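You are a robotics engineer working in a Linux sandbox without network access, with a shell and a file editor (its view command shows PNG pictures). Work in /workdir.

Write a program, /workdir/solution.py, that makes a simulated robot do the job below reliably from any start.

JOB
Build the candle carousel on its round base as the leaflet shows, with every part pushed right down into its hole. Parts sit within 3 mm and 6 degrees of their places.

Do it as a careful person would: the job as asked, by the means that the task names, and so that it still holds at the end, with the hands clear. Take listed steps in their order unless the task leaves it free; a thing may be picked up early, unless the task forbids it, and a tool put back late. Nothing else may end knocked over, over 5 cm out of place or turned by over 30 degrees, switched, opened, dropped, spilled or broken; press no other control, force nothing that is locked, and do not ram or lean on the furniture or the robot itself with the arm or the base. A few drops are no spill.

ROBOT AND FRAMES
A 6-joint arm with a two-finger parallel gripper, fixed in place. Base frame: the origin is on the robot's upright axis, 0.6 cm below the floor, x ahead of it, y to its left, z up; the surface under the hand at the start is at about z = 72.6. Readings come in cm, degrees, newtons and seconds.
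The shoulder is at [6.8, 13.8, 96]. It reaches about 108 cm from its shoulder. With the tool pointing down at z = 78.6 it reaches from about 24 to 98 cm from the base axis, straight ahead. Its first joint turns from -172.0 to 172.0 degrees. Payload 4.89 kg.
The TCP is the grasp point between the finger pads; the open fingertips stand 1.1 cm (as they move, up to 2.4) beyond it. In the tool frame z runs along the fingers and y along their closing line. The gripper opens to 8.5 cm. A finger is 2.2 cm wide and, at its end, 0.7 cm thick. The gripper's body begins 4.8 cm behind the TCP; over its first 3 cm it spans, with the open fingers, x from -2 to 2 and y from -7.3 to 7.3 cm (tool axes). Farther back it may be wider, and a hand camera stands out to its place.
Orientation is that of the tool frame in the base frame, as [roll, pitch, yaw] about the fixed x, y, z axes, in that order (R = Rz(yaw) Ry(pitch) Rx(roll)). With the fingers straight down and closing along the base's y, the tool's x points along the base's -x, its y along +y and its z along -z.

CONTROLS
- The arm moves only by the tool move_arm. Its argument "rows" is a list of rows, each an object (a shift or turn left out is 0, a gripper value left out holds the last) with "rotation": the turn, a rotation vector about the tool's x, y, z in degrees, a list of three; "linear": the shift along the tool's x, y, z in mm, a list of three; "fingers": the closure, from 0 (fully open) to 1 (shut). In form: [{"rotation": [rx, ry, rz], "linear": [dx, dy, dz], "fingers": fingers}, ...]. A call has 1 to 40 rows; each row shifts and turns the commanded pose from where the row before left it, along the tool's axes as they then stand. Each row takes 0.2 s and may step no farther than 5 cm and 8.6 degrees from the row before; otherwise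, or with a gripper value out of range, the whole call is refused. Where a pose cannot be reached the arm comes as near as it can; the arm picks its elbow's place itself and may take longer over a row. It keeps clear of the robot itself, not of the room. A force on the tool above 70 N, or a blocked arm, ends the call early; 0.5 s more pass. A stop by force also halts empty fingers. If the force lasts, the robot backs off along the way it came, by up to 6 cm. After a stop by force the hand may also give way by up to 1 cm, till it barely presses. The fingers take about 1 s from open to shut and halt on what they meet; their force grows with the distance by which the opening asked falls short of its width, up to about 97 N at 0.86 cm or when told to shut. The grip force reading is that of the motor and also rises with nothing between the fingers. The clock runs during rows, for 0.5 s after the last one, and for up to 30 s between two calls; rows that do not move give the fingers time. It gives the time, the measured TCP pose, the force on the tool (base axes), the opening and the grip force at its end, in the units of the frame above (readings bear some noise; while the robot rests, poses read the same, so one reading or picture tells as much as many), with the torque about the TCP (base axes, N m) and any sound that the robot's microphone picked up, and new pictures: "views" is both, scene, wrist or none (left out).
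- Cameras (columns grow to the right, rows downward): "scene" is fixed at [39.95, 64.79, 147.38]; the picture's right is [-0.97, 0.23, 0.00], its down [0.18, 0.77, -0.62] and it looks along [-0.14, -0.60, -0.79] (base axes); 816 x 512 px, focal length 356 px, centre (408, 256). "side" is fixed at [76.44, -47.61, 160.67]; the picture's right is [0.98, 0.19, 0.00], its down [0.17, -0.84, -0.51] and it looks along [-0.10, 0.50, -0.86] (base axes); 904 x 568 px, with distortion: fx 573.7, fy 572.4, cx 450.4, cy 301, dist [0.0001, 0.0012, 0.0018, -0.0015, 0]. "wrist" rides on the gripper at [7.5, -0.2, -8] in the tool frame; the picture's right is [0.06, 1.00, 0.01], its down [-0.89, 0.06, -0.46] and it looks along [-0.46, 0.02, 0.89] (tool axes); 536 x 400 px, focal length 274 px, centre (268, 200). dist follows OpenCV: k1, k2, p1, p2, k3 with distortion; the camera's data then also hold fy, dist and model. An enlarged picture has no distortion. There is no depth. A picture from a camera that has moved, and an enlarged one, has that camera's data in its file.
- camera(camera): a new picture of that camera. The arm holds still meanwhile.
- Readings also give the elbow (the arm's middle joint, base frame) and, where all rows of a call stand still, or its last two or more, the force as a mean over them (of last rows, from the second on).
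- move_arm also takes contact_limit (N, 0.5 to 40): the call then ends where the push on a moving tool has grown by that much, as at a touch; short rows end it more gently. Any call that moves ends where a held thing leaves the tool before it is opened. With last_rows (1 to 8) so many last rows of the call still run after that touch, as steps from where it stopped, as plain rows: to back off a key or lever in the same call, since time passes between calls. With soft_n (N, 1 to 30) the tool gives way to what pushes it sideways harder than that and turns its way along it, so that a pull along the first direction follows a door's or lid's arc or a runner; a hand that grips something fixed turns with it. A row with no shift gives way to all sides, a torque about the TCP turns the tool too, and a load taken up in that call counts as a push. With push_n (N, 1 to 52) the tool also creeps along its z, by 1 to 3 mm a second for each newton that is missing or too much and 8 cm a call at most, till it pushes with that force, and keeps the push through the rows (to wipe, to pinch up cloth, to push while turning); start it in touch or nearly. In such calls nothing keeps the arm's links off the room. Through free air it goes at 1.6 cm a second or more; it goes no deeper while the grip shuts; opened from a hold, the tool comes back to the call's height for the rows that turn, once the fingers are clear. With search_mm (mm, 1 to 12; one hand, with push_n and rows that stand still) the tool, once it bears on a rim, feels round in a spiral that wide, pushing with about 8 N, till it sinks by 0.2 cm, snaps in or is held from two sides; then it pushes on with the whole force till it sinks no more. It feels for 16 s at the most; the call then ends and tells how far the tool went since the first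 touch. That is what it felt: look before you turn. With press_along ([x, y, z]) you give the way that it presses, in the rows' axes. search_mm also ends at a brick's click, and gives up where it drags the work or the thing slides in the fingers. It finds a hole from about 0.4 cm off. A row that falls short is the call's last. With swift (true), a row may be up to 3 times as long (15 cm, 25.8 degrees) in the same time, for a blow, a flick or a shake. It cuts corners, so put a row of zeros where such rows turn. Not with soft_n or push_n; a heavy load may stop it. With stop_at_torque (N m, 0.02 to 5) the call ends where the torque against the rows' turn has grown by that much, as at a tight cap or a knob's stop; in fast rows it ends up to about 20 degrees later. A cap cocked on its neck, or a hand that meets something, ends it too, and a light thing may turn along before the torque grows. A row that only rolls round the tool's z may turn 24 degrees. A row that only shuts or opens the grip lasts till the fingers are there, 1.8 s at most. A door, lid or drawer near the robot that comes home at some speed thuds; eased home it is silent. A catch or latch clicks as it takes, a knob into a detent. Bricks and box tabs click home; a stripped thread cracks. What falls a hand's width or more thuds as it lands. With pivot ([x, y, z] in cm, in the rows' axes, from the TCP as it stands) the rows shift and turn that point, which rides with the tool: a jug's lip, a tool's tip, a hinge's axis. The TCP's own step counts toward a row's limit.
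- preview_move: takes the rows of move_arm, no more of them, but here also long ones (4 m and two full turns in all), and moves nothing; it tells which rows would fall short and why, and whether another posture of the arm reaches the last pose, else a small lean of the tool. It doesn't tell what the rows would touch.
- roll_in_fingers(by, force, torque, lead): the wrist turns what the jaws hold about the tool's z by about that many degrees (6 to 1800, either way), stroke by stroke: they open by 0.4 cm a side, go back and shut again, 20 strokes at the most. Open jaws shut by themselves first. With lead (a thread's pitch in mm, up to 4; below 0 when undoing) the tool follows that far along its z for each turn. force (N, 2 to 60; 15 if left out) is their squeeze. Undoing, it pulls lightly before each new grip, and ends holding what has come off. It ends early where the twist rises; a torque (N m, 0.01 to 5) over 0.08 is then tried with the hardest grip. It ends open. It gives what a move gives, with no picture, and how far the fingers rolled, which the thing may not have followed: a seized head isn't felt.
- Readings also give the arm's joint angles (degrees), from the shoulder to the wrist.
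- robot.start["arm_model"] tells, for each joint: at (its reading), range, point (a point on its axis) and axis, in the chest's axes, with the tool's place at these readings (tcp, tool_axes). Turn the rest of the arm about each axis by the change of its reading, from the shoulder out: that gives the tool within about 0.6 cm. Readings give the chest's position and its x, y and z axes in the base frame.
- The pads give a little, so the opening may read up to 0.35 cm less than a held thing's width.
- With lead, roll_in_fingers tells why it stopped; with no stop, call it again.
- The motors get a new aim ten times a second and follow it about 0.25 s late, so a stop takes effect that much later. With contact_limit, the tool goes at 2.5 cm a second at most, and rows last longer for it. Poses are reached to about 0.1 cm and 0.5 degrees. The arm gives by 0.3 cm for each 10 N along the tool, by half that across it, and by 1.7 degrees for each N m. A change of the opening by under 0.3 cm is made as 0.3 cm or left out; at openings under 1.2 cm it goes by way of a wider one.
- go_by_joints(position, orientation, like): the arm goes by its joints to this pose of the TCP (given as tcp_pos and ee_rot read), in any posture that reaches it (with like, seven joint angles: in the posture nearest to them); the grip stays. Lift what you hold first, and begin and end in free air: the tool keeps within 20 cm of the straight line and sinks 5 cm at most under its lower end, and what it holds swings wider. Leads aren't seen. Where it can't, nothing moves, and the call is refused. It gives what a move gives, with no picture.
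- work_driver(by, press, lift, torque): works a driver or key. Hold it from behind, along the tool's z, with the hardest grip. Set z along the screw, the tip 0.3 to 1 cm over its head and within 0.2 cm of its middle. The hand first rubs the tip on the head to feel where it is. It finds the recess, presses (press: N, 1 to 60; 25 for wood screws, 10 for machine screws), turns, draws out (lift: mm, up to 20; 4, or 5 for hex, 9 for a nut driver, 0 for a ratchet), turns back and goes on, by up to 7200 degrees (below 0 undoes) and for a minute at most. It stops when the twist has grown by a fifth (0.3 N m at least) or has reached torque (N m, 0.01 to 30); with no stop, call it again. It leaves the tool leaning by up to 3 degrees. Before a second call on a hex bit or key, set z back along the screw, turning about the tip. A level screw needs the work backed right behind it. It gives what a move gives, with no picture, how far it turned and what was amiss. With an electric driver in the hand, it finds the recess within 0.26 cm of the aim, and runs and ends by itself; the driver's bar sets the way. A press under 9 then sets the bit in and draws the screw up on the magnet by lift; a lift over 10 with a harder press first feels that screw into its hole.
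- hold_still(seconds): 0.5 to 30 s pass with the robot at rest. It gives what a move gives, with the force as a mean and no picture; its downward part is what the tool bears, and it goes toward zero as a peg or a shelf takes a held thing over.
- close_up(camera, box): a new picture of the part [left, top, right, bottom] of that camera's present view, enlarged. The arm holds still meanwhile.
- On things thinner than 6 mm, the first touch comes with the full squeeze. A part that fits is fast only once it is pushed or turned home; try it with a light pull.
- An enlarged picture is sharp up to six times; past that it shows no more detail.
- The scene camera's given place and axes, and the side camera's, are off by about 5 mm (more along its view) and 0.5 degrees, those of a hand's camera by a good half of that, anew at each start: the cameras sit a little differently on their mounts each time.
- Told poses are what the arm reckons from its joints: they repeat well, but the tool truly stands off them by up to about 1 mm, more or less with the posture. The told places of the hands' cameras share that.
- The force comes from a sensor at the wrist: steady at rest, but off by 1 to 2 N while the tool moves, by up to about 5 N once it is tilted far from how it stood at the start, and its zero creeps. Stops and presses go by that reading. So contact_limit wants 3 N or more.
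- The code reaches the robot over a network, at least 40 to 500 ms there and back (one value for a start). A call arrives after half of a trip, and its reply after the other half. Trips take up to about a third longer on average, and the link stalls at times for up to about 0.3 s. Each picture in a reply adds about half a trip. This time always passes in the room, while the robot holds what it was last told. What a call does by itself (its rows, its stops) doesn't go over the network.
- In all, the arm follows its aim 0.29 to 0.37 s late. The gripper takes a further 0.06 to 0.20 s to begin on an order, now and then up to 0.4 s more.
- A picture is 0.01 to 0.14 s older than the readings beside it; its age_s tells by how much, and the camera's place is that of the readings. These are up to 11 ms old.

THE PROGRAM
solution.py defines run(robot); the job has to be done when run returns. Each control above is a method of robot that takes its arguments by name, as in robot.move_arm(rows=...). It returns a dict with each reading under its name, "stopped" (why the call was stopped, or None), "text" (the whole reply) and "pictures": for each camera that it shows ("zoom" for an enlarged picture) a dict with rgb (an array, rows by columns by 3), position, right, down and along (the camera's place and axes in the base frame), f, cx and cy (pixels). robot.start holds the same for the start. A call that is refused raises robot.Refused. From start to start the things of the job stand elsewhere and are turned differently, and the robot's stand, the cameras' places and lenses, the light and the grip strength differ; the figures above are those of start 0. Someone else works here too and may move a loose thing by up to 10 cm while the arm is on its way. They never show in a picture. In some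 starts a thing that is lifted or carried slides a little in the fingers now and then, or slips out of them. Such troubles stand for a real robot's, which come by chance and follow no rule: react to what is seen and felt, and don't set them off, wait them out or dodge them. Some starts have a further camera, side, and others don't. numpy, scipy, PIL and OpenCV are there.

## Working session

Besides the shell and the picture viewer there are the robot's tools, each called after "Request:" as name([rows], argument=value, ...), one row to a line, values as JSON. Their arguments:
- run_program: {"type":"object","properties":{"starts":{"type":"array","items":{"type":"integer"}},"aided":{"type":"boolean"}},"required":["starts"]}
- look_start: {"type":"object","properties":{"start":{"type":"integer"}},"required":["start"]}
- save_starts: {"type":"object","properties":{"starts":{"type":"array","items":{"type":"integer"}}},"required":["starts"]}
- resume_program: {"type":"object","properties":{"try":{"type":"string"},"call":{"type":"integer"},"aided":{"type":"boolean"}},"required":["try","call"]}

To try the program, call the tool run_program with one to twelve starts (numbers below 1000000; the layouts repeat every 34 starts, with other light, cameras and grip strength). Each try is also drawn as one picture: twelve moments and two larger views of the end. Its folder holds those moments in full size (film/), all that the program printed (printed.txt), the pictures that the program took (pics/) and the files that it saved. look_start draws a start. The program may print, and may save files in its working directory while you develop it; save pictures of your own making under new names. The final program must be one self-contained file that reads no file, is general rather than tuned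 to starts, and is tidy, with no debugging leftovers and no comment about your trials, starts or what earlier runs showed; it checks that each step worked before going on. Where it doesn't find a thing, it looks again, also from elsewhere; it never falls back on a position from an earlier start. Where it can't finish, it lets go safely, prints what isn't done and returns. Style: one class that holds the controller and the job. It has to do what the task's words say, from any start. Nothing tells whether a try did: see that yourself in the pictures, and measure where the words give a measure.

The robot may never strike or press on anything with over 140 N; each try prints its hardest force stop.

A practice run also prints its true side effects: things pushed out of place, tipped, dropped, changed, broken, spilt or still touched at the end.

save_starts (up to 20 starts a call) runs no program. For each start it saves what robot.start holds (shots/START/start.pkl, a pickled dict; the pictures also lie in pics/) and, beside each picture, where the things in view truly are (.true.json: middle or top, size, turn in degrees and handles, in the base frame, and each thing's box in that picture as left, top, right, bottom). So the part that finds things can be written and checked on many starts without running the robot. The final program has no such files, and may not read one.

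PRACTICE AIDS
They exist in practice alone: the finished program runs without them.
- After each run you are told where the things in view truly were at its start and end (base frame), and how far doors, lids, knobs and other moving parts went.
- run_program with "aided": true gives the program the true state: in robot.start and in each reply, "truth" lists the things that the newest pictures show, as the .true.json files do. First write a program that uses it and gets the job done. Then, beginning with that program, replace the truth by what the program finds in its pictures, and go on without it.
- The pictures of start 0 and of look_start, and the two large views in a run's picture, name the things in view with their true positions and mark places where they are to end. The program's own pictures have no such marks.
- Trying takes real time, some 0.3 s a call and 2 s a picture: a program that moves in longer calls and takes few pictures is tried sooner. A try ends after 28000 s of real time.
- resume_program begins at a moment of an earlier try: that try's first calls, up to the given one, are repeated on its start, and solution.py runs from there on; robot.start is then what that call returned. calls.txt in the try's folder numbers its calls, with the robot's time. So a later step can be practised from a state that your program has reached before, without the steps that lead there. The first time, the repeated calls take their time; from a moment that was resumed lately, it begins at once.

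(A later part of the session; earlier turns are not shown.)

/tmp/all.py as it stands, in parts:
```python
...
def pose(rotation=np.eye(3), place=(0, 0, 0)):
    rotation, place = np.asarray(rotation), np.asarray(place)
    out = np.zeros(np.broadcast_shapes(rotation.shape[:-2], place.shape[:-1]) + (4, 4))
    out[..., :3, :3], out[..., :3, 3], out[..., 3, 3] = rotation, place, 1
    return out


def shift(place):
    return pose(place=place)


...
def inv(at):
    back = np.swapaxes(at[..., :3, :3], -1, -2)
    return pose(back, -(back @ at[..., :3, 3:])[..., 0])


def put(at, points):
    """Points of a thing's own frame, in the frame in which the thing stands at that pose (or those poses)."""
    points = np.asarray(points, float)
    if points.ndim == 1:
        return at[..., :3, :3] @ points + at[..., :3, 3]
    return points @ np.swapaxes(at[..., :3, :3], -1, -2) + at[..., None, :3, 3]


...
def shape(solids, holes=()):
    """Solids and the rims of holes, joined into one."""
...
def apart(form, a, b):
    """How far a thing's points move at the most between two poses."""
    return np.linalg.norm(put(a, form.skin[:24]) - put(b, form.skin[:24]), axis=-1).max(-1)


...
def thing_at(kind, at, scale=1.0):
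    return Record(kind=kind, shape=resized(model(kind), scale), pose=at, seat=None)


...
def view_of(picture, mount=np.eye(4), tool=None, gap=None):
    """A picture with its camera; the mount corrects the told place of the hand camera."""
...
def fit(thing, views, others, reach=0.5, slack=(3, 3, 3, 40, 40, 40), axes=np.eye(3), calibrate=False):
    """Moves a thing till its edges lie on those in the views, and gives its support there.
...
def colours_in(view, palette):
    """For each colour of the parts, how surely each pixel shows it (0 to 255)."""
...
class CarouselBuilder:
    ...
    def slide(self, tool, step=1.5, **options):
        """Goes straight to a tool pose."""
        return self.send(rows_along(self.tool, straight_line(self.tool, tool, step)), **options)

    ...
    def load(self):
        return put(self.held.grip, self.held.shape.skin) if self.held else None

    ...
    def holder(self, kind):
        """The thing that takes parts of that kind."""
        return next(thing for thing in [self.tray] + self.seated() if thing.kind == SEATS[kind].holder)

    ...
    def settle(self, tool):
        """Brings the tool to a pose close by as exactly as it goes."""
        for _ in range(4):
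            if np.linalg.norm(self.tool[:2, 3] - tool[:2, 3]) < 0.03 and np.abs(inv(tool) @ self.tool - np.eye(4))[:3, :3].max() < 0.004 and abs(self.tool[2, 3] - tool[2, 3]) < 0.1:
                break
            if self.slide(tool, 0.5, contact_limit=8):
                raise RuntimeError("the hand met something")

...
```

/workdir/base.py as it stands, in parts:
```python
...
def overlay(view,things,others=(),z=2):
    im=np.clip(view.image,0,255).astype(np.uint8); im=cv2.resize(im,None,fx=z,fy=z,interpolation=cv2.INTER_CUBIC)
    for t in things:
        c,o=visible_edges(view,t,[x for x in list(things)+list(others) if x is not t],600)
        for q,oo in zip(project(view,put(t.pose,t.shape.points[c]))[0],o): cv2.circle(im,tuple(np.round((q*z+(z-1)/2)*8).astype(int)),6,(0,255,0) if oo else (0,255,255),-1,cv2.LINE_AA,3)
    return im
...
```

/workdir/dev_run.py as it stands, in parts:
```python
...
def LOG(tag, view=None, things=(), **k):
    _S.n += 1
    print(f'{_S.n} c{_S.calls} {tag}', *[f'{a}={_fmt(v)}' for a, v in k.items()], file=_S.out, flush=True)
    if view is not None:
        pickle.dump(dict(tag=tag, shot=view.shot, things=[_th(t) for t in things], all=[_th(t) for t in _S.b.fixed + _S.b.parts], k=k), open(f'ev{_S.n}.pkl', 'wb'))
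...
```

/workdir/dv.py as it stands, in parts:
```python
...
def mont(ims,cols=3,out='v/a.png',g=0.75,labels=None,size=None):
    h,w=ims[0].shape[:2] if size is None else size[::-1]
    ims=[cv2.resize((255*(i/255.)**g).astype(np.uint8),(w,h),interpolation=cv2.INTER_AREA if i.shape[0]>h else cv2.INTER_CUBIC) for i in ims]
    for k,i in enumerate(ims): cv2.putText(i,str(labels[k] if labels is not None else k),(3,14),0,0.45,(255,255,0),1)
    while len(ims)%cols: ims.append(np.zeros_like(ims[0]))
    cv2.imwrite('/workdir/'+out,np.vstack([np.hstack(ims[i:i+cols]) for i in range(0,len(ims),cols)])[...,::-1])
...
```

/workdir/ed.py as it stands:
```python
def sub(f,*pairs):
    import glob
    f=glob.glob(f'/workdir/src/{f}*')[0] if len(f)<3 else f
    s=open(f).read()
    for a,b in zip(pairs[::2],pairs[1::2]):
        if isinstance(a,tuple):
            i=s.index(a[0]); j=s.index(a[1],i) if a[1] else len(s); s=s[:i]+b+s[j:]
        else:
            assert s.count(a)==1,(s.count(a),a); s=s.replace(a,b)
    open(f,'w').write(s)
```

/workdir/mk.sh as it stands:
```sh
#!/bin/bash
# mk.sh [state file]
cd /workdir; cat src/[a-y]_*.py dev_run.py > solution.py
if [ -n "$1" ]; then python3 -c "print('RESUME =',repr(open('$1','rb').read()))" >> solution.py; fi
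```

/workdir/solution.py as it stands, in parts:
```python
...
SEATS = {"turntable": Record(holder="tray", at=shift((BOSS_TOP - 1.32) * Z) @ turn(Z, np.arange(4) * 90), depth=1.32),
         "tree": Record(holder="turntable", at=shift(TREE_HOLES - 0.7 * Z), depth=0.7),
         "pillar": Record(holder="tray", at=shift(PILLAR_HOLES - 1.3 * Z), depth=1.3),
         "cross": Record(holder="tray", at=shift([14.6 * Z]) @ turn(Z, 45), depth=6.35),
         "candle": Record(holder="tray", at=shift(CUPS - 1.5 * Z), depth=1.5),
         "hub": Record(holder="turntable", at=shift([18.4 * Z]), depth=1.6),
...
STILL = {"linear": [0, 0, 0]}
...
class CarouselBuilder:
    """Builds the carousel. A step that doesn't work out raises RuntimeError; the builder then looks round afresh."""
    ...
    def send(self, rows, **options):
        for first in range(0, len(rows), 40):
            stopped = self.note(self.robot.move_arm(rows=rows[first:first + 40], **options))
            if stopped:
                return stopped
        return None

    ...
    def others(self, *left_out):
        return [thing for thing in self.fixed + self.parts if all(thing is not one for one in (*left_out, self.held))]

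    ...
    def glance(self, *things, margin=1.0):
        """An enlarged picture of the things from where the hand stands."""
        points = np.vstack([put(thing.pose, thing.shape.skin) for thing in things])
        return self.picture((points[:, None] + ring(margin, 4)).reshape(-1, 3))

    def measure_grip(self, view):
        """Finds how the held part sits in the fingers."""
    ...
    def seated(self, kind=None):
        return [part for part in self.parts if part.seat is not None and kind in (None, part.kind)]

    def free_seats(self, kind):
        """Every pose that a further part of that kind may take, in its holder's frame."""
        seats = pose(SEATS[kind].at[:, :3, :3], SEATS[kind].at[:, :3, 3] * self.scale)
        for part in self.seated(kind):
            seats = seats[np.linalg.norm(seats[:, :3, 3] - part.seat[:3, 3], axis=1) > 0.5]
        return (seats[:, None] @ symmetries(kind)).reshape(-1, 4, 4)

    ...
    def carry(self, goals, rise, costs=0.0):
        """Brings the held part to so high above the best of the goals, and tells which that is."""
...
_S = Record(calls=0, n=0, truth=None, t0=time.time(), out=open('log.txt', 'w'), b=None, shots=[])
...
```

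Request:
run_program(starts=[7], aided=true)

```text
start 7: the program ran to its end; ended at 519 s after 349 calls; force stops 0; side effects: carousel cross is still touched; picture: runs/013_start7/film.png
truly, at the start (base frame, cm): carousel turntable middle [75.4, 29.8, 82.5], turned -40.0 degrees; small turned tree middle [22.5, 32.3, 74.7], turned 165.0 degrees; small turned tree middle [47.1, 11.7, 74.7], turned -150.0 degrees; small turned tree middle [68.4, 45.3, 74.7], turned -60.0 degrees; turned pillar middle [78.5, 20.5, 80.5], turned -40.0 degrees; turned pillar middle [82.4, 25.1, 80.5], turned 48.0 degrees; turned pillar middle [82.5, 17.1, 80.5], turned 25.0 degrees; turned pillar middle [86.4, 21.7, 80.5], turned 80.0 degrees; carousel cross middle [68.5, 7.6, 73.1], turned -177.0 degrees; thin candle middle [34.7, 31.6, 76.4], turned -108.0 degrees; thin candle middle [38.1, 35.6, 76.4], turned 10.0 degrees; thin candle middle [46.5, 49.2, 76.4], turned 89.0 degrees; thin candle middle [49.6, 53.2, 76.4], turned 79.0 degrees; vane hub middle [53.7, 13.0, 74.6], turned -115.0 degrees; wooden vane middle [18.0, 41.3, 74.0], turned -16.0 degrees; wooden vane middle [29.4, 42.1, 74.7], turned 140.0 degrees
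truly, at the end (base frame, cm): carousel turntable middle [56.1, 32.8, 84.1], turned -10.0 degrees; small turned tree middle [55.6, 29.9, 78.7], turned -38.0 degrees; small turned tree middle [53.8, 34.8, 78.7], turned -74.0 degrees; small turned tree middle [59.0, 33.9, 78.7], turned 3.0 degrees; turned pillar middle [55.6, 39.4, 80.5], turned 39.0 degrees; turned pillar middle [49.6, 32.4, 80.5], turned 83.0 degrees; turned pillar middle [62.7, 33.4, 80.5], turned 58.0 degrees; turned pillar middle [56.7, 26.4, 80.5], turned 129.0 degrees; carousel cross middle [56.1, 32.9, 93.8], turned -175.0 degrees; thin candle middle [34.7, 31.6, 76.4], turned -108.0 degrees; thin candle middle [38.1, 35.6, 76.4], turned 10.0 degrees; thin candle middle [46.5, 49.2, 76.4], turned 89.0 degrees; thin candle middle [49.7, 53.2, 76.4], turned 79.0 degrees; vane hub middle [53.7, 13.0, 74.6], turned -115.0 degrees; wooden vane middle [18.0, 41.3, 74.0], turned -16.0 degrees; wooden vane middle [29.4, 42.1, 74.7], turned 140.0 degrees
Traceback (most recent call last):
  File "solution.py", line 1375, in run
    b.build()
    ~~~~~~~^^
  File "solution.py", line 1325, in build
    self.add(kind)
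    ~~~~~~~~^^^^^^
  File "solution.py", line 1317, in add
    self.insert()
    ~~~~~~~~~~~^^
  File "solution.py", line 1291, in insert
    raise RuntimeError(f"the {part.kind} doesn't find its hole")
RuntimeError: the cross doesn't find its hole
```

```bash
cd /workdir && L=runs/013_start7/log.txt; sed -n '1,32p' $L; grep -A16 '== pillar 0' $L; grep -A30 '== cross' $L; grep -E 'down|seated' $L; cat > ev.py <<'E'
from base import *
def shot(run,i):
    a=pickle.load(open(f'/workdir/runs/{run}/shot{i}.pkl','rb')); p=dict(a['pic']); p['rgb']=cv2.imdecode(p['rgb'],1)
    v=view_of(p,a['mount'],a['tool'],a['gap']); v.truth=a['truth']; v.raw=p; return v
def mk(d):
    t=thing_at(d['kind'],d['pose'],d['scale']); t.seat=d['seat']; return t
def state(run,call=None):
    fs=sorted(glob.glob(f'/workdir/runs/{run}/state*.pkl'),key=lambda f:int(f.split('state')[-1][:-4]))
    return pickle.load(open(fs[0] if call is None else f'/workdir/runs/{run}/state{call}.pkl','rb'))
def event(run,n):
    e=pickle.load(open(f'/workdir/runs/{run}/ev{n}.pkl','rb')); v=shot(run,e['shot']); v.colours=colours_in(v,Record(**state(run)['palette']))
    return v,[mk(d) for d in e['things']],[mk(d) for d in e['all']],e
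if __name__=='__main__':
    ims=[];lab=[]
    for a in sys.argv[1:]:
        if '_' in a: run=a; continue
        if a[0]=='s': ims.append(shot(run,int(a[1:])).raw['rgb']); lab.append(a); continue
        v,th,al,e=event(run,int(a)); ims.append(overlay(v,th,[t for t in al if all(t.kind!=q.kind or apart(t.shape,t.pose,q.pose)>1.5 for q in th)],2)); lab.append(a+e['tag'])
    mont(ims,min(len(ims),3 if len(ims)<7 else 4),labels=lab,size=(536,400) if len(ims)<7 else (402,300))
E
python3 ev.py 013_start7 6 14 19 26 58 65
```

```text
== turntable 0 call 77 parts 20 real 100 cpu 41
1 c82 before support=0.83 move=[-0.06 0.04 0.00] tilt=29.94 cost=0.72 grip=[-4.75 0.00 9.13] axis=[0.50 0.00 -0.87]
2 c84 at error=[-0.04 -0.05 0.04] gap=2.55
3 c85 shut gap=1.52 width=1.54 force=[-0.03 -0.29 0.53]
4 c87 grip support=0.77 move=[-0.04 -0.07 0.09] turn=[-0.07 0.00 -0.16]
5 c90 grip support=0.78 move=[0.01 -0.01 -0.05] turn=[-0.17 -0.02 0.31]
6 c92 holder support=0.74 move=[-0.02 0.03 0.01] turn=[0.00 0.00 -0.03]
7 c92 grip support=0.78 move=[0.01 0.04 0.02] turn=[0.14 -0.03 -0.10]
8 c95 down stopped=False off=[0.02 0.04 -0.04] force=[0.90 0.30 1.40]
9 c96 push stopped=None off=[0.03 0.04 -0.04] force=[0.18 0.51 4.89]
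10 c97 push stopped=None off=[0.04 0.03 -0.04] force=[-0.83 0.62 9.67]
11 c98 push stopped=None off=[0.05 0.01 -0.04] force=[-2.54 0.94 19.00]
12 c99 eased off=[-0.05 -0.02 -0.03] force=[1.40 0.40 0.70]
13 c102 holder support=0.80 move=[-0.02 0.01 0.00] turn=[0.00 0.00 -0.02]
14 c102 seated support=0.88 off=[-0.05 -0.01 -0.05] turn=[-0.16 -0.06 -0.29]
== tree 0 call 102 parts 20 real 159 cpu 43
15 c106 before support=0.64 move=[-0.06 0.03 0.00] tilt=20.25 cost=1.84 grip=[0.57 0.00 3.49] axis=[-0.34 -0.00 -0.94]
16 c108 at error=[0.04 0.00 0.08] gap=3.52
17 c109 shut gap=2.44 width=2.50 force=[1.24 1.45 -0.55]
18 c111 grip support=0.45 move=[0.04 -0.02 -0.07] turn=[0.45 -0.28 -0.15]
19 c114 grip support=0.55 move=[-0.03 -0.02 0.04] turn=[0.01 0.19 0.06]
20 c119 holder support=0.78 move=[0.01 -0.03 0.04] turn=[0.02 0.06 0.37]
21 c119 grip support=0.55 move=[0.01 0.01 0.05] turn=[0.24 0.32 -0.01]
22 c124 down stopped=False off=[0.03 0.03 0.00] force=[-0.20 0.10 1.40]
23 c125 push stopped=None off=[-0.03 0.09 -0.07] force=[-1.32 0.12 5.37]
24 c126 push stopped=None off=[-0.07 0.11 -0.11] force=[-2.33 1.45 10.26]
25 c127 push stopped=None off=[-0.06 0.23 -0.24] force=[-4.33 0.88 18.21]
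26 c128 eased off=[-0.06 0.14 -0.19] force=[-2.10 2.30 3.50]
27 c131 holder support=0.83 move=[0.03 0.01 -0.02] turn=[0.06 0.03 -0.91]
28 c131 seated support=0.71 off=[0.03 0.02 0.10] turn=[-0.15 0.07 -0.13]
== tree 1 call 131 parts 20 real 211 cpu 45
29 c135 before support=0.66 move=[-0.06 -0.04 0.00] tilt=20.32 cost=2.57 grip=[0.57 0.00 3.69] axis=[-0.34 0.00 -0.94]
== pillar 0 call 190 parts 20 real 328 cpu 49
57 c195 before support=0.61 move=[-0.05 0.02 0.00] tilt=19.80 cost=0.32 grip=[-3.28 -0.00 9.72] axis=[0.34 0.00 -0.94]
58 c197 at error=[-0.04 -0.05 0.02] gap=2.68
59 c198 shut gap=1.72 width=1.73 force=[0.22 0.16 -0.39]
60 c200 grip support=0.57 move=[0.00 -0.07 0.05] turn=[-0.38 0.08 -0.12]
61 c203 grip support=0.58 move=[-0.01 -0.03 0.02] turn=[0.17 0.10 0.04]
62 c208 holder support=0.79 move=[-0.02 -0.00 -0.06] turn=[0.00 0.00 -0.04]
63 c208 grip support=0.58 move=[0.01 0.02 0.01] turn=[-0.00 -0.13 0.02]
64 c213 down stopped=False off=[0.04 0.04 0.04] force=[0.20 -0.10 3.10]
65 c214 push stopped=None off=[0.04 0.04 0.04] force=[-0.47 -0.21 5.57]
66 c215 push stopped=None off=[0.06 0.03 0.04] force=[-1.35 -0.39 9.68]
67 c216 push stopped=None off=[0.09 0.03 0.04] force=[-3.45 -0.66 19.33]
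68 c217 eased off=[0.08 0.01 0.04] force=[0.30 0.70 0.90]
69 c220 holder support=0.79 move=[-0.02 -0.00 0.00] turn=[0.00 0.00 -0.02]
70 c220 seated support=0.65 off=[-0.03 -0.06 -0.01] turn=[-0.17 0.02 0.00]
== pillar 1 call 220 parts 20 real 395 cpu 51
71 c224 before support=0.58 move=[-0.04 0.05 0.00] tilt=19.88 cost=0.32 grip=[-3.28 -0.00 9.72] axis=[0.34 -0.00 -0.94]
== cross 0 call 305 parts 20 real 584 cpu 57
113 c309 before support=0.71 move=[-0.01 -0.02 0.00] tilt=0.20 cost=1.05 grip=[2.69 0.00 2.56] axis=[-0.00 0.00 -1.00]
114 c311 at error=[-0.02 -0.07 -0.06] gap=3.08
115 c312 shut gap=2.11 width=2.09 force=[-0.39 0.75 -0.53]
116 c314 grip support=0.65 move=[-0.01 -0.12 0.08] turn=[-0.00 0.24 -0.04]
117 c317 grip support=0.63 move=[-0.05 0.00 0.02] turn=[-0.19 0.16 -0.15]
118 c322 holder support=0.69 move=[-0.00 -0.00 0.05] turn=[0.00 0.00 0.10]
119 c322 grip support=0.65 move=[0.08 -0.01 -0.05] turn=[-0.03 -0.48 -0.05]
120 c327 down stopped=True off=[-0.06 0.01 5.72] force=[0.10 -0.10 1.70]
121 c329 holder support=0.71 move=[0.02 -0.01 0.04] turn=[0.00 0.00 0.12]
122 c329 grip support=0.65 move=[-0.02 -0.01 0.03] turn=[0.09 0.03 0.05]
123 c334 down stopped=True off=[0.02 0.05 5.69] force=[-0.10 -1.40 2.40]
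124 c336 holder support=0.70 move=[0.04 -0.01 0.02] turn=[0.00 0.00 0.11]
125 c336 grip support=0.64 move=[-0.02 0.00 -0.00] turn=[0.03 0.02 -0.01]
126 c341 down stopped=True off=[0.08 0.02 5.70] force=[0.00 0.20 1.90]
127 c343 holder support=0.70 move=[0.01 -0.03 0.02] turn=[0.00 0.00 0.14]
128 c343 grip support=0.65 move=[0.02 0.00 -0.01] turn=[-0.07 0.01 -0.03]
129 c348 down stopped=True off=[0.05 0.09 5.69] force=[-0.50 -0.10 0.60]
Traceback (most recent call last):
  File "solution.py", line 1375, in run
    b.build()
    ~~~~~~~^^
  File "solution.py", line 1325, in build
    self.add(kind)
    ~~~~~~~~^^^^^^
  File "solution.py", line 1317, in add
    self.insert()
    ~~~~~~~~~~~^^
  File "solution.py", line 1291, in insert
    raise RuntimeError(f"the {part.kind} doesn't find its hole")
RuntimeError: the cross doesn't find its hole
8 c95 down stopped=False off=[0.02 0.04 -0.04] force=[0.90 0.30 1.40]
14 c102 seated support=0.88 off=[-0.05 -0.01 -0.05] turn=[-0.16 -0.06 -0.29]
22 c124 down stopped=False off=[0.03 0.03 0.00] force=[-0.20 0.10 1.40]
28 c131 seated support=0.71 off=[0.03 0.02 0.10] turn=[-0.15 0.07 -0.13]
36 c154 down stopped=True off=[-0.05 -0.01 0.05] force=[-0.70 -0.10 1.20]
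42 c161 seated support=0.67 off=[0.01 0.07 0.09] turn=[-0.08 0.10 0.13]
50 c183 down stopped=False off=[-0.01 0.01 0.02] force=[0.10 0.50 4.70]
56 c190 seated support=0.62 off=[0.04 0.04 0.06] turn=[0.22 -0.04 -0.02]
64 c213 down stopped=False off=[0.04 0.04 0.04] force=[0.20 -0.10 3.10]
70 c220 seated support=0.65 off=[-0.03 -0.06 -0.01] turn=[-0.17 0.02 0.00]
78 c242 down stopped=True off=[0.03 0.00 -0.05] force=[-1.40 0.30 1.20]
84 c249 seated support=0.66 off=[-0.03 -0.01 -0.03] turn=[-0.11 -0.11 -0.00]
92 c269 down stopped=True off=[-0.03 -0.00 0.06] force=[0.50 0.40 1.30]
98 c276 seated support=0.52 off=[0.00 -0.04 0.04] turn=[-0.17 -0.06 -0.00]
106 c298 down stopped=True off=[-0.03 0.08 0.00] force=[-0.10 -0.10 0.10]
112 c305 seated support=0.58 off=[0.02 0.00 0.05] turn=[-0.27 -0.01 -0.00]
120 c327 down stopped=True off=[-0.06 0.01 5.72] force=[0.10 -0.10 1.70]
123 c334 down stopped=True off=[0.02 0.05 5.69] force=[-0.10 -1.40 2.40]
126 c341 down stopped=True off=[0.08 0.02 5.70] force=[0.00 0.20 1.90]
129 c348 down stopped=True off=[0.05 0.09 5.69] force=[-0.50 -0.10 0.60]Traceback (most recent call last):
  File "/workdir/ev.py", line 18, in <module>
    v,th,al,e=event(run,int(a)); ims.append(overlay(v,th,[t for t in al if all(t.kind!=q.kind or apart(t.shape,t.pose,q.pose)>1.5 for q in th)],2)); lab.append(a+e['tag'])
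              ~~~~~^^^^^^^^^^^^
  File "/workdir/ev.py", line 11, in event
    e=pickle.load(open(f'/workdir/runs/{run}/ev{n}.pkl','rb')); v=shot(run,e['shot']); v.colours=colours_in(v,Record(**state(run)['palette']))
                  ~~~~^^^^^^^^^^^^^^^^^^^^^^^^^^^^^^^^^^^^^^^
FileNotFoundError: [Errno 2] No such file or directory: '/workdir/runs/013_start7/ev26.pkl'
```

View /workdir/v/a.png

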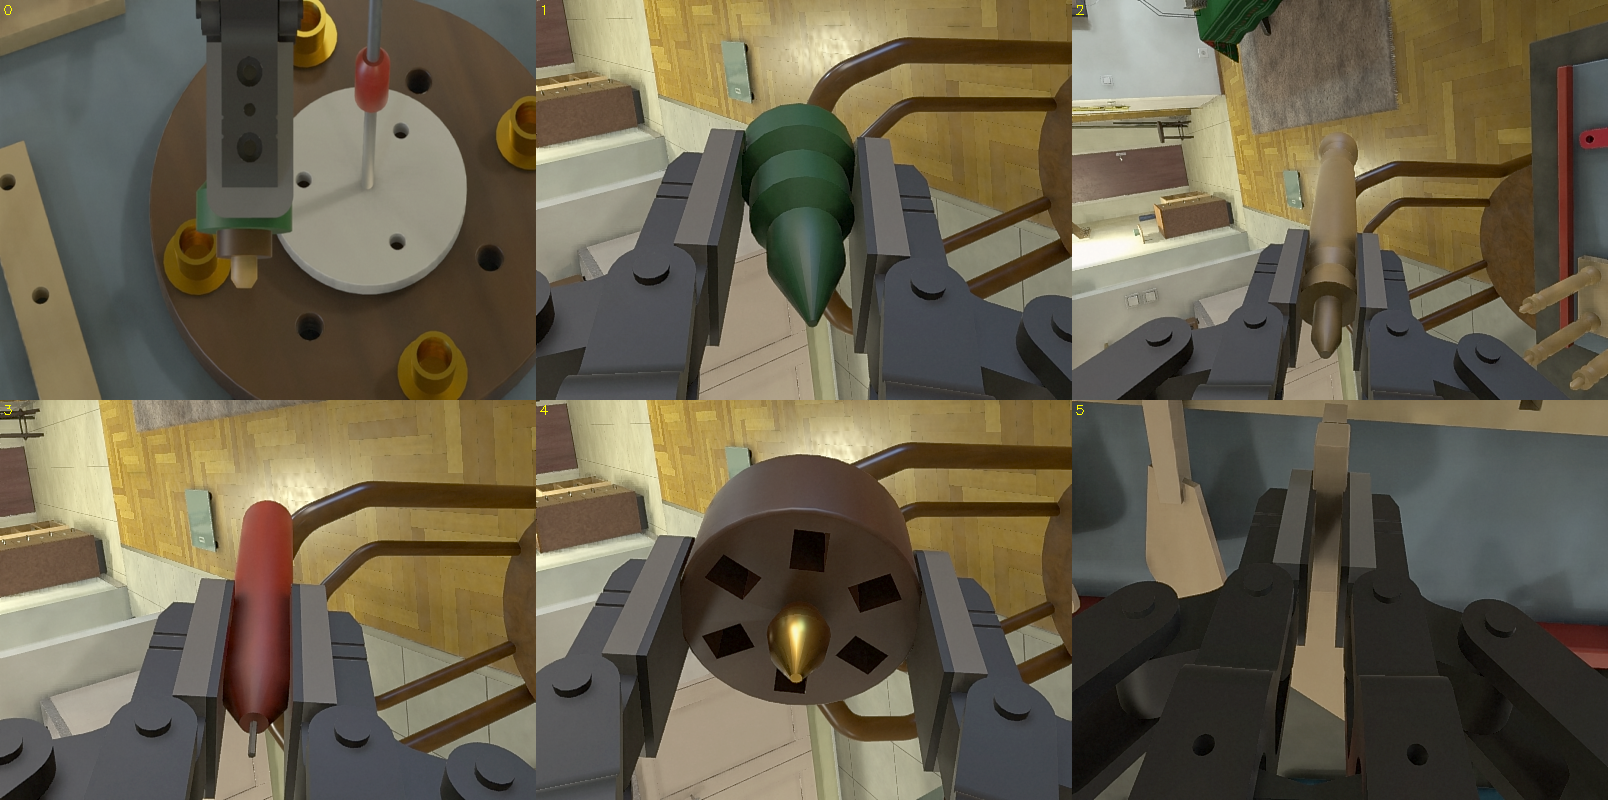

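```bash
cd /workdir && python3 ev.py 013_start7 6 20 28 62 118 127 && python3 - <<'E'
from ev import *
for n in (118,121,124,127):
    v,th,al,e=event('013_start7',n); tt=[t for t in al if t.kind=='turntable'][0]; p0=tt.pose
    r=fit(tt,[v],[t for t in al if t is not tt],.4,(.2,.2,0,2,2,0)); s=tt.shape.scale
    print(r.support,put(tt.pose,20*s*Z)-th[0].pose[:3,3],put(p0,20*s*Z)-th[0].pose[:3,3],th[1].pose[:3,3]-th[0].pose[:3,3])
E
```

```text
0.7828387778811056 [-0.129  0.127 19.996] [-0.074  0.119 19.997] [ 0.031  0.046 20.674]
0.3505815855103904 [-0.085  0.015 20.006] [-0.091  0.129 20.006] [ 0.022  0.018 20.684]
0.3065801685848738 [-0.118  0.072 20.023] [-0.112  0.129 20.023] [-0.002 -0.074 20.719]
0.5155996512991334 [-0.191  0.293 20.015] [-0.086  0.148 20.02 ] [-0.019  0.016 20.692]
```

View /workdir/v/a.png

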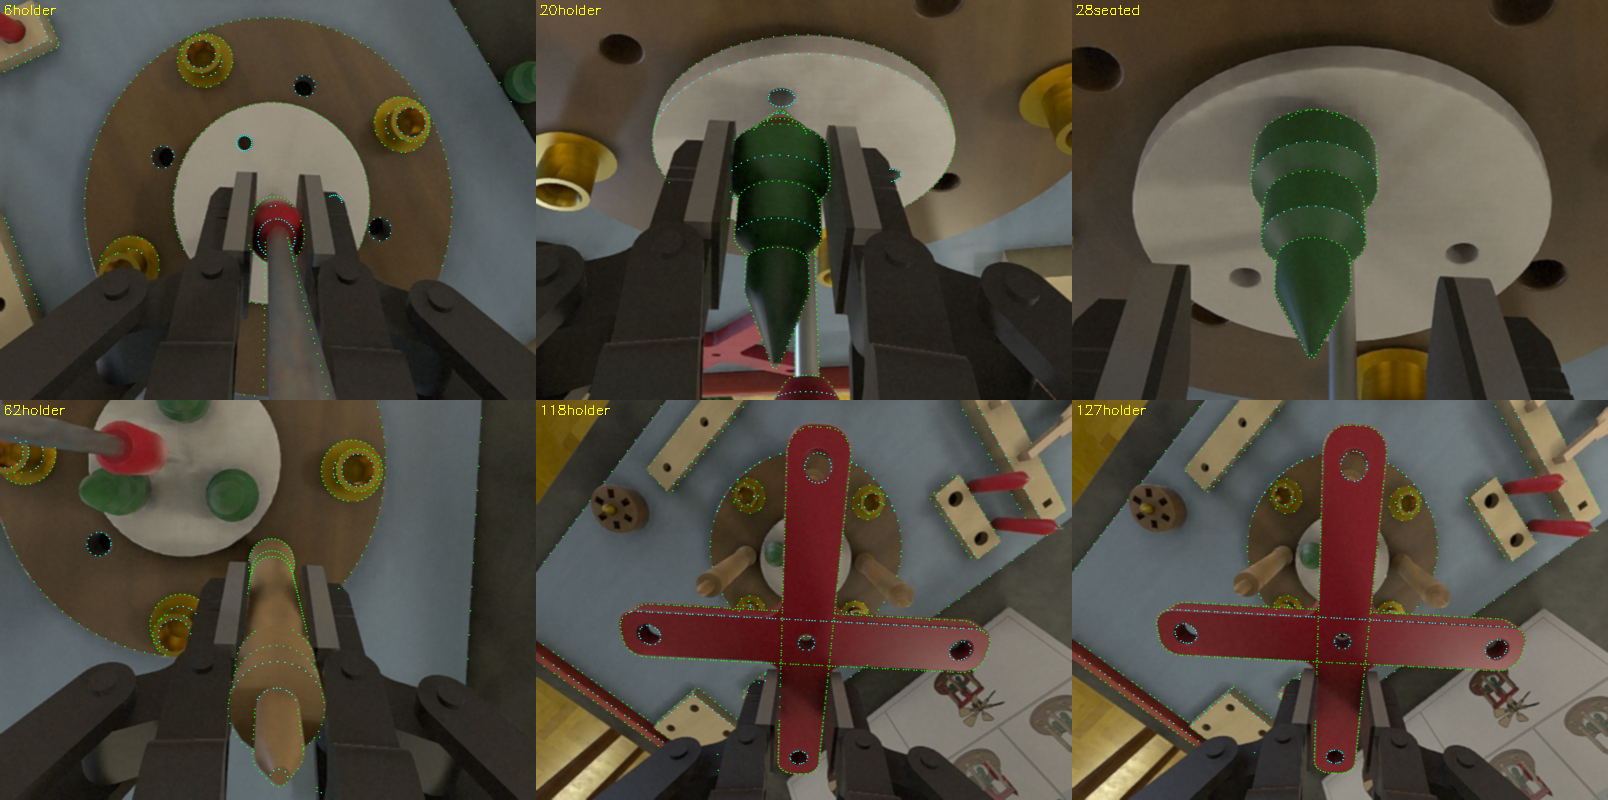

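```bash
cd /workdir && python3 - <<'E'
from ed import sub
sub('n',('        for _ in range(4):\n            if np.linalg','    def take'),'''        for _ in range(3):
            if self.slide(tool, 0.5, contact_limit=8):
                raise RuntimeError("the hand met something")
            if np.linalg.norm(self.tool[:2, 3] - tool[:2, 3]) < 0.06:
                break

''','        self.settle(shift((depth + 0.6) * Z) @ self.holder(part.kind).pose @ seat @ inv(part.grip))','        self.slide(shift((depth + 0.7) * Z) @ self.holder(part.kind).pose @ seat @ inv(part.grip), 0.5, contact_limit=5)',
'''            if self.tool[2, 3] - home[2, 3] < min''','''            for lim in (5, 8, 12, 18):
                if self.tool[2, 3] - home[2, 3] > 0.25:
                    stopped = self.slide(shift(-0.1 * Z) @ home, 0.2, contact_limit=lim)
                    LOG("down", lim=lim, stopped=bool(stopped), off=self.tool[:3, 3] - home[:3, 3], force=self.force - zero)
            if self.tool[2, 3] - home[2, 3] < min''')
E
./mk.sh runs/013_start7/state305.pkl; sed -n '303,307p' runs/013_start7/calls.txt | cut -c1-150
```

```text
303 462.2 s move_arm
304 464.8 s move_arm
305 464.9 s close_up
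306 466.6 s move_arm
307 466.7 s preview_move
```

Request:
resume_program(try="013_start7", call=305, aided=true)

```text
start 7: the program ran to its end; ended at 986 s after 305 calls; force stops 0; side effects: none; picture: runs/014_start7/film.png
truly, at the start (base frame, cm): carousel turntable middle [75.4, 29.8, 82.5], turned -40.0 degrees; small turned tree middle [22.5, 32.3, 74.7], turned 165.0 degrees; small turned tree middle [47.1, 11.7, 74.7], turned -150.0 degrees; small turned tree middle [68.4, 45.3, 74.7], turned -60.0 degrees; turned pillar middle [78.5, 20.5, 80.5], turned -40.0 degrees; turned pillar middle [82.4, 25.1, 80.5], turned 48.0 degrees; turned pillar middle [82.5, 17.1, 80.5], turned 25.0 degrees; turned pillar middle [86.4, 21.7, 80.5], turned 80.0 degrees; carousel cross middle [68.5, 7.6, 73.1], turned -177.0 degrees; thin candle middle [34.7, 31.6, 76.4], turned -108.0 degrees; thin candle middle [38.1, 35.6, 76.4], turned 10.0 degrees; thin candle middle [46.5, 49.2, 76.4], turned 89.0 degrees; thin candle middle [49.6, 53.2, 76.4], turned 79.0 degrees; vane hub middle [53.7, 13.0, 74.6], turned -115.0 degrees; wooden vane middle [18.0, 41.3, 74.0], turned -16.0 degrees; wooden vane middle [29.4, 42.1, 74.7], turned 140.0 degrees
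truly, at the end (base frame, cm): carousel turntable middle [56.1, 32.8, 83.1], turned -12.0 degrees; small turned tree middle [55.4, 29.9, 77.7], turned -40.0 degrees; small turned tree middle [53.8, 34.8, 77.7], turned -76.0 degrees; small turned tree middle [59.0, 33.8, 77.7], turned 0.0 degrees; turned pillar middle [55.6, 39.3, 80.5], turned 38.0 degrees; turned pillar middle [49.6, 32.3, 80.5], turned 82.0 degrees; turned pillar middle [62.6, 33.3, 80.5], turned 56.0 degrees; turned pillar middle [56.5, 26.3, 80.5], turned 129.0 degrees; carousel cross middle [56.1, 32.8, 87.1], turned -176.0 degrees; thin candle middle [61.6, 39.3, 78.2], turned -135.0 degrees; thin candle middle [49.4, 38.5, 78.2], turned -25.0 degrees; thin candle middle [62.8, 27.1, 78.2], turned -124.0 degrees; thin candle middle [50.4, 26.1, 78.2], turned 121.0 degrees; vane hub middle [56.0, 32.8, 93.0], turned -101.0 degrees; wooden vane middle [50.3, 30.9, 93.4], turned -161.0 degrees; wooden vane middle [54.9, 26.9, 93.5], turned -101.0 degrees
```

```bash
cd /workdir && L=runs/014_start7/log.txt; sed -n '/== cross/,/== candle 1/p;/== hub/,/== vane 1/p' $L | grep -vE ' (at|shut) '; sed -n '/== vane 1/,$p' $L | grep -E '==|down|seated|NOTE'
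```

```text
== cross 0 call 1 parts 20 real 524 cpu 1
1 c5 before support=0.71 move=[-0.00 0.01 0.00] tilt=0.20 cost=1.05 grip=[2.69 0.00 2.56] axis=[-0.00 0.00 -1.00]
4 c10 grip support=0.66 move=[-0.02 -0.01 0.10] turn=[0.01 0.20 0.00]
5 c13 grip support=0.65 move=[0.01 0.02 0.01] turn=[-0.10 -0.01 -0.04]
6 c15 holder support=0.71 move=[0.03 -0.00 0.05] turn=[0.00 0.00 0.12]
7 c15 grip support=0.64 move=[-0.01 -0.01 -0.04] turn=[-0.03 -0.08 -0.05]
8 c17 down stopped=True off=[0.01 0.01 5.69] force=[-0.40 -0.30 2.10]
9 c18 down lim=5 stopped=True off=[0.01 0.01 5.69] force=[-0.80 0.00 1.60]
10 c19 down lim=8 stopped=True off=[0.03 0.02 5.58] force=[-0.20 0.20 -0.20]
11 c20 down lim=12 stopped=False off=[0.05 0.05 0.26] force=[-0.80 -0.40 8.00]
12 c21 down lim=18 stopped=False off=[0.08 -0.01 0.06] force=[-0.30 -0.70 10.80]
13 c22 push stopped=None off=[0.04 -0.01 0.05] force=[0.06 -0.58 6.30]
14 c23 push stopped=None off=[0.03 0.02 0.03] force=[0.57 -0.89 9.62]
15 c24 push stopped=None off=[0.05 -0.02 -0.08] force=[-0.85 -0.84 19.33]
16 c25 eased off=[0.01 -0.05 -0.08] force=[0.40 0.30 4.30]
17 c28 holder support=0.70 move=[0.03 -0.02 -0.01] turn=[0.00 0.00 0.02]
18 c28 seated support=0.68 off=[0.02 -0.01 -0.07] turn=[0.05 0.40 -0.13]
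== candle 0 call 28 parts 20 real 618 cpu 3
19 c32 before support=0.84 move=[0.02 -0.01 0.00] tilt=0.10 cost=0.33 grip=[0.00 -0.00 6.67] axis=[-0.00 0.00 -1.00]
22 c37 grip support=0.72 move=[-0.22 0.09 0.18] turn=[0.06 1.15 -0.02]
23 c40 grip support=0.69 move=[-0.03 -0.02 0.06] turn=[-0.07 0.36 0.01]
24 c42 holder support=0.57 move=[-0.02 -0.03 0.03] turn=[0.00 0.00 0.01]
25 c42 grip support=0.68 move=[0.06 0.01 -0.10] turn=[-0.01 -0.46 0.05]
26 c45 down stopped=True off=[0.08 -0.05 0.68] force=[0.30 -0.20 -2.50]
27 c46 down lim=5 stopped=True off=[0.08 -0.05 0.69] force=[0.60 0.50 0.90]
28 c47 down lim=8 stopped=False off=[0.04 -0.02 0.18] force=[1.70 -0.40 6.20]
29 c48 push stopped=None off=[0.04 -0.03 0.18] force=[1.95 -0.12 4.82]
30 c49 push stopped=None off=[0.04 -0.04 -0.11] force=[2.11 -0.86 6.74]
31 c50 push stopped=None off=[0.09 -0.00 -0.24] force=[0.71 -1.92 17.36]
32 c51 eased off=[0.05 -0.01 -0.24] force=[4.30 -0.30 3.50]
33 c54 holder support=0.65 move=[-0.02 0.00 0.02] turn=[0.00 0.00 0.04]
34 c54 seated support=0.75 off=[-0.14 -0.00 -0.10] turn=[0.33 -0.66 -0.02]
== candle 1 call 54 parts 20 real 702 cpu 5
== hub 0 call 131 parts 20 real 922 cpu 9
85 c135 before support=0.74 move=[-0.01 0.02 0.00] tilt=0.60 cost=0.41 grip=[0.00 0.00 2.58] axis=[-0.00 -0.00 -1.00]
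88 c140 grip support=0.75 move=[0.05 -0.04 0.00] turn=[0.10 0.13 0.01]
89 c143 grip support=0.77 move=[-0.04 -0.01 -0.01] turn=[-0.14 0.02 -0.03]
90 c145 holder support=0.75 move=[0.02 -0.17 -0.00] turn=[-0.02 -0.02 -2.03]
91 c145 grip support=0.72 move=[0.05 0.01 -0.01] turn=[0.19 -0.11 0.06]
92 c148 down stopped=False off=[-0.01 -0.01 -0.03] force=[-1.10 0.20 0.40]
93 c149 push stopped=None off=[0.02 -0.01 -0.07] force=[-1.04 0.00 5.05]
94 c150 push stopped=None off=[0.07 -0.02 -0.09] force=[-0.97 -0.34 9.76]
95 c151 push stopped=None off=[0.07 -0.03 -0.10] force=[-1.46 -0.89 19.20]
96 c152 eased off=[-0.02 -0.04 -0.08] force=[0.10 -0.50 5.30]
97 c155 holder support=0.80 move=[-0.01 0.00 0.01] turn=[0.00 0.00 -0.02]
98 c155 seated support=0.77 off=[-0.02 -0.08 -0.08] turn=[-0.58 0.08 0.85]
== vane 0 call 155 parts 20 real 993 cpu 11
99 c159 before support=0.74 move=[0.02 0.00 0.00] tilt=3.91 cost=2.19 grip=[1.25 0.00 2.87] axis=[-0.00 0.00 -1.00]
102 c164 grip support=0.55 move=[-0.18 -0.01 0.22] turn=[-0.02 -1.09 -0.39]
103 c167 grip support=0.57 move=[0.01 0.01 0.04] turn=[0.41 -0.05 -0.06]
104 c169 holder support=0.74 move=[-0.00 0.04 -0.02] turn=[0.00 -0.04 0.05]
105 c169 grip support=0.54 move=[-0.03 -0.01 -0.01] turn=[-0.42 -0.06 -0.10]
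106 c171 down stopped=True off=[0.08 0.02 0.93] force=[0.20 -1.00 0.20]
107 c172 down lim=5 stopped=True off=[-0.02 -0.08 0.91] force=[-0.30 0.50 0.50]
108 c173 down lim=8 stopped=True off=[0.01 -0.03 0.79] force=[0.00 0.80 0.20]
109 c174 down lim=12 stopped=False off=[0.05 0.02 0.34] force=[-0.50 1.30 8.80]
110 c175 down lim=18 stopped=False off=[-0.06 0.04 -0.17] force=[-1.60 1.00 7.10]
111 c176 push stopped=None off=[-0.02 0.04 -0.31] force=[-1.20 0.38 5.22]
112 c177 push stopped=None off=[-0.11 0.01 -0.75] force=[-0.92 1.28 6.42]
113 c178 push stopped=None off=[-0.05 0.09 -0.84] force=[-2.52 2.33 18.23]
114 c179 eased off=[-0.05 0.01 -0.77] force=[-1.70 1.00 6.10]
115 c180 NOTE stopped=None heard=thud
116 c182 holder support=0.71 move=[0.02 0.02 -0.00] turn=[0.01 -0.02 0.77]
117 c182 seated support=0.12 off=[-0.03 0.09 0.01] turn=[-0.11 0.34 -1.25]
== vane 1 call 182 parts 20 real 1104 cpu 13
== vane 1 call 182 parts 20 real 1104 cpu 13
125 c198 down stopped=False off=[-0.07 -0.02 -0.16] force=[-1.00 0.40 0.00]
131 c205 seated support=0.57 off=[-0.02 0.02 -0.16] turn=[0.15 -0.33 -0.19]
== vane 2 call 205 parts 20 real 1168 cpu 15
139 c223 down stopped=False off=[0.01 -0.02 -0.16] force=[-0.30 0.10 0.70]
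145 c230 seated support=0.57 off=[0.01 0.02 -0.24] turn=[0.10 0.62 0.06]
== vane 3 call 230 parts 20 real 1235 cpu 17
153 c248 down stopped=False off=[0.01 0.04 -0.16] force=[-0.30 -1.00 0.40]
159 c255 seated support=0.74 off=[0.06 -0.00 0.00] turn=[-3.50 3.52 -0.76]
== vane 4 call 255 parts 20 real 1310 cpu 19
167 c271 down stopped=True off=[0.03 0.00 1.00] force=[0.70 0.20 0.40]
168 c272 down lim=5 stopped=True off=[0.05 0.00 0.97] force=[0.40 -0.60 1.80]
169 c273 down lim=8 stopped=True off=[0.01 0.00 0.90] force=[-0.40 0.50 0.80]
170 c274 down lim=12 stopped=False off=[0.04 0.03 0.36] force=[0.30 -0.20 9.70]
171 c275 down lim=18 stopped=False off=[-0.01 0.02 -0.13] force=[0.40 0.00 7.20]
177 c282 seated support=0.16 off=[-0.05 0.03 0.06] turn=[-0.22 -0.46 -0.74]
== vane 5 call 282 parts 20 real 1400 cpu 21
185 c298 down stopped=False off=[-0.08 -0.01 0.07] force=[-0.60 0.10 2.50]
191 c305 seated support=0.81 off=[0.08 -0.03 0.02] turn=[0.08 4.08 -1.74]
== None 20 call 305 parts 20 real 1466 cpu 23
```

View /workdir/runs/014_start7/film.png

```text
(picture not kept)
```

```bash
cd /workdir && python3 ev.py 014_start7 99 102 104 116 123 131 165 176 && grep -E '^(12[0-9]|13[4-9]|14[0-3]|16[0-6]|17[2-5]) ' runs/014_start7/log.txt | grep -vE ' (at|eased) '; sed -n '/== candle 1/,/== hub/p' runs/014_start7/log.txt | grep -E 'down|push|seated'
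```

```text
120 c189 shut gap=0.77 width=0.76 force=[0.13 -0.04 -0.51]
121 c191 grip support=0.50 move=[-0.11 -0.03 0.11] turn=[-0.70 -0.71 -0.06]
122 c194 grip support=0.51 move=[-0.00 0.00 -0.01] turn=[-0.03 -0.12 -0.12]
123 c196 holder support=0.69 move=[-0.02 -0.06 -0.00] turn=[0.02 0.04 -0.08]
124 c196 grip support=0.49 move=[-0.03 -0.05 0.04] turn=[-0.39 -0.28 -0.23]
125 c198 down stopped=False off=[-0.07 -0.02 -0.16] force=[-1.00 0.40 0.00]
126 c199 push stopped=None off=[0.02 0.04 -0.25] force=[-0.16 0.92 4.45]
127 c200 push stopped=None off=[0.01 0.06 -0.26] force=[0.31 1.15 9.45]
128 c201 push stopped=None off=[0.06 0.04 -0.60] force=[1.11 1.86 16.70]
134 c212 shut gap=0.77 width=0.76 force=[0.80 0.11 -0.92]
135 c214 grip support=0.57 move=[-0.05 0.03 0.09] turn=[-0.06 -1.38 0.12]
136 c217 grip support=0.59 move=[-0.01 -0.05 0.04] turn=[0.00 -0.23 -0.13]
137 c219 holder support=0.60 move=[-0.02 0.00 0.03] turn=[-0.05 0.03 -0.51]
138 c219 grip support=0.56 move=[-0.05 0.04 0.06] turn=[-0.11 -0.18 0.08]
139 c223 down stopped=False off=[0.01 -0.02 -0.16] force=[-0.30 0.10 0.70]
140 c224 push stopped=None off=[0.11 -0.00 -0.29] force=[0.11 0.73 5.54]
141 c225 push stopped=None off=[0.10 0.02 -0.31] force=[0.31 1.95 10.22]
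142 c226 push stopped=None off=[0.12 0.13 -0.60] force=[-0.04 2.55 17.54]
160 c259 before support=0.76 move=[-0.08 -0.01 0.00] tilt=36.41 cost=2.50 grip=[1.25 0.00 2.62] axis=[-0.00 -0.00 -1.00]
162 c262 shut gap=0.77 width=0.76 force=[1.51 -1.39 -1.71]
163 c264 grip support=0.68 move=[-0.11 -0.01 0.11] turn=[-0.05 0.24 -0.12]
164 c267 grip support=0.56 move=[-0.05 -0.01 0.09] turn=[0.34 -0.39 0.10]
165 c269 holder support=0.45 move=[-0.03 -0.00 0.01] turn=[0.02 0.02 1.96]
166 c269 grip support=0.55 move=[-0.05 0.02 0.03] turn=[0.05 -0.07 0.07]
172 c276 push stopped=None off=[-0.01 0.02 -0.21] force=[0.26 -0.06 6.26]
173 c277 push stopped=None off=[0.06 0.01 -0.47] force=[0.46 -0.30 8.25]
174 c278 push stopped=None off=[0.12 -0.02 -0.52] force=[0.95 -1.61 18.83]
42 c70 down stopped=True off=[0.09 0.09 0.69] force=[1.50 0.80 0.10]
43 c71 down lim=5 stopped=True off=[0.06 0.08 0.69] force=[2.30 1.10 0.90]
44 c72 down lim=8 stopped=True off=[0.02 0.08 0.61] force=[0.80 1.30 -2.40]
45 c73 down lim=12 stopped=False off=[0.02 0.02 0.27] force=[-1.90 2.10 6.00]
46 c74 down lim=18 stopped=False off=[0.01 0.10 0.06] force=[-2.70 4.90 9.10]
47 c75 push stopped=None off=[0.01 0.06 0.05] force=[-0.52 5.21 5.49]
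48 c76 push stopped=None off=[0.02 0.06 -0.06] force=[-0.93 3.94 8.62]
49 c77 push stopped=None off=[0.01 0.04 -0.32] force=[-3.18 4.43 16.57]
52 c81 seated support=0.74 off=[-0.06 -0.04 -0.12] turn=[0.37 -0.71 -0.07]
60 c97 down stopped=True off=[-0.10 0.07 0.65] force=[-0.60 0.70 -0.70]
61 c98 down lim=5 stopped=True off=[-0.08 0.04 0.59] force=[-0.80 1.20 -1.00]
62 c99 down lim=8 stopped=True off=[0.00 0.05 0.44] force=[-0.50 0.20 -1.60]
63 c100 down lim=12 stopped=False off=[-0.06 0.05 0.32] force=[-4.20 3.20 7.20]
64 c101 down lim=18 stopped=False off=[-0.05 0.02 -0.09] force=[-5.00 5.50 8.60]
65 c102 push stopped=None off=[-0.04 0.01 -0.10] force=[-4.42 5.52 6.24]
66 c103 push stopped=None off=[-0.03 0.00 -0.22] force=[-5.30 5.48 9.64]
67 c104 push stopped=None off=[-0.01 0.00 -0.22] force=[-7.63 4.97 19.77]
70 c108 seated support=0.79 off=[-0.07 -0.03 -0.11] turn=[-0.36 -0.97 -0.02]
78 c124 down stopped=False off=[0.04 0.06 0.02] force=[0.00 0.40 3.90]
79 c125 push stopped=None off=[0.02 0.03 -0.24] force=[1.02 0.30 3.67]
80 c126 push stopped=None off=[0.01 0.06 -0.44] force=[0.51 0.39 8.26]
81 c127 push stopped=None off=[0.03 0.09 -0.45] force=[-0.92 -1.02 19.24]
84 c131 seated support=0.70 off=[0.01 -0.02 -0.10] turn=[0.60 -0.58 -0.00]
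```

View /workdir/v/a.png

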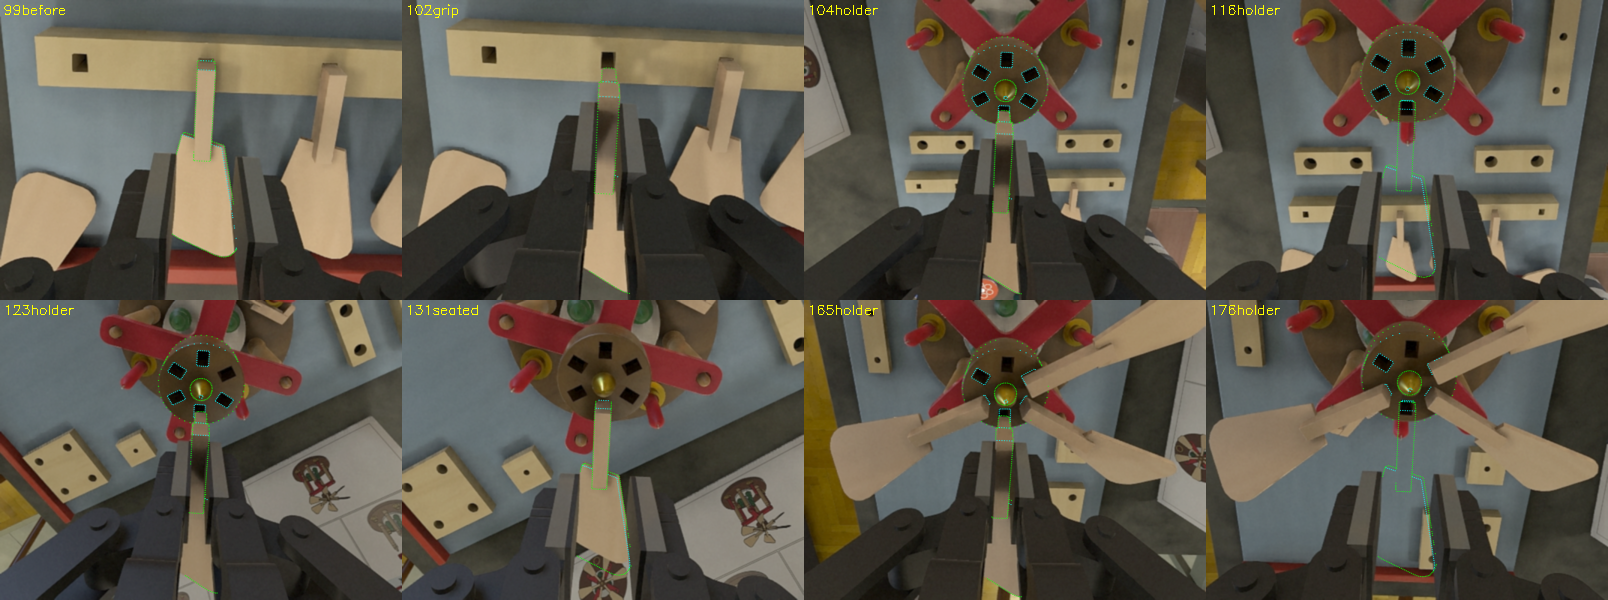

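```bash
cd /workdir && ./mk.sh runs/013_start7/state305.pkl; cat >> solution.py <<'E'
def _insert(self):
    part = self.held
    seats, depth = self.free_seats(part.kind), SEATS[part.kind].depth * self.scale
    seat = seats[self.carry(self.holder(part.kind).pose @ seats, depth + 2)]
    print('grip force', _S.last['grip_force'])
    home = self.tray.pose @ seat @ inv(part.grip); tt = self.seated('turntable')[0]; vs=[]
    for a in (-3, 3):
        self.slide(shift((depth + 1) * Z) @ home @ shift(a * Y)); v = self.glance(tt); vs.append(v)
        r = fit(tt, [v], self.others(tt) + [part], 0.4, (0.2, 0.2, 0, 2, 2, 0)); tip = put(tt.pose, 20 * self.scale * Z)
        LOG('tip', v, [tt], s=r.support, tip=tip - self.tray.pose[:3, 3])
    home = shift((tip - self.tray.pose[:3, 3]) * [1, 1, 0]) @ home
    self.settle(shift((depth + 0.3) * Z) @ home); self.send([STILL]*3); zero = self.force
    for k in range(12):
        self.send([{'linear': (self.tool[2, :3] * -(1.5 if k < 8 else 8)).tolist()}] + [STILL] * 3)
        print((self.tool - home)[:3, 3], self.force - zero, _S.last['moment'])
    self.measure_grip(self.glance(part))
    for k in range(3):
        self.send([{'linear': (self.tool[2, :3] * 2).tolist()}] + [STILL] * 3); v=self.glance(tt)
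        print((self.tool - home)[:3, 3], self.force - zero, [t['centre'] for t in (_S.last['truth']['things'] if isinstance(_S.last['truth'],dict) else _S.last['truth']) if 'turntable' in t['name']])
    raise RuntimeError('x')
CarouselBuilder.insert = _insert
E
```

```text
(no output)
```

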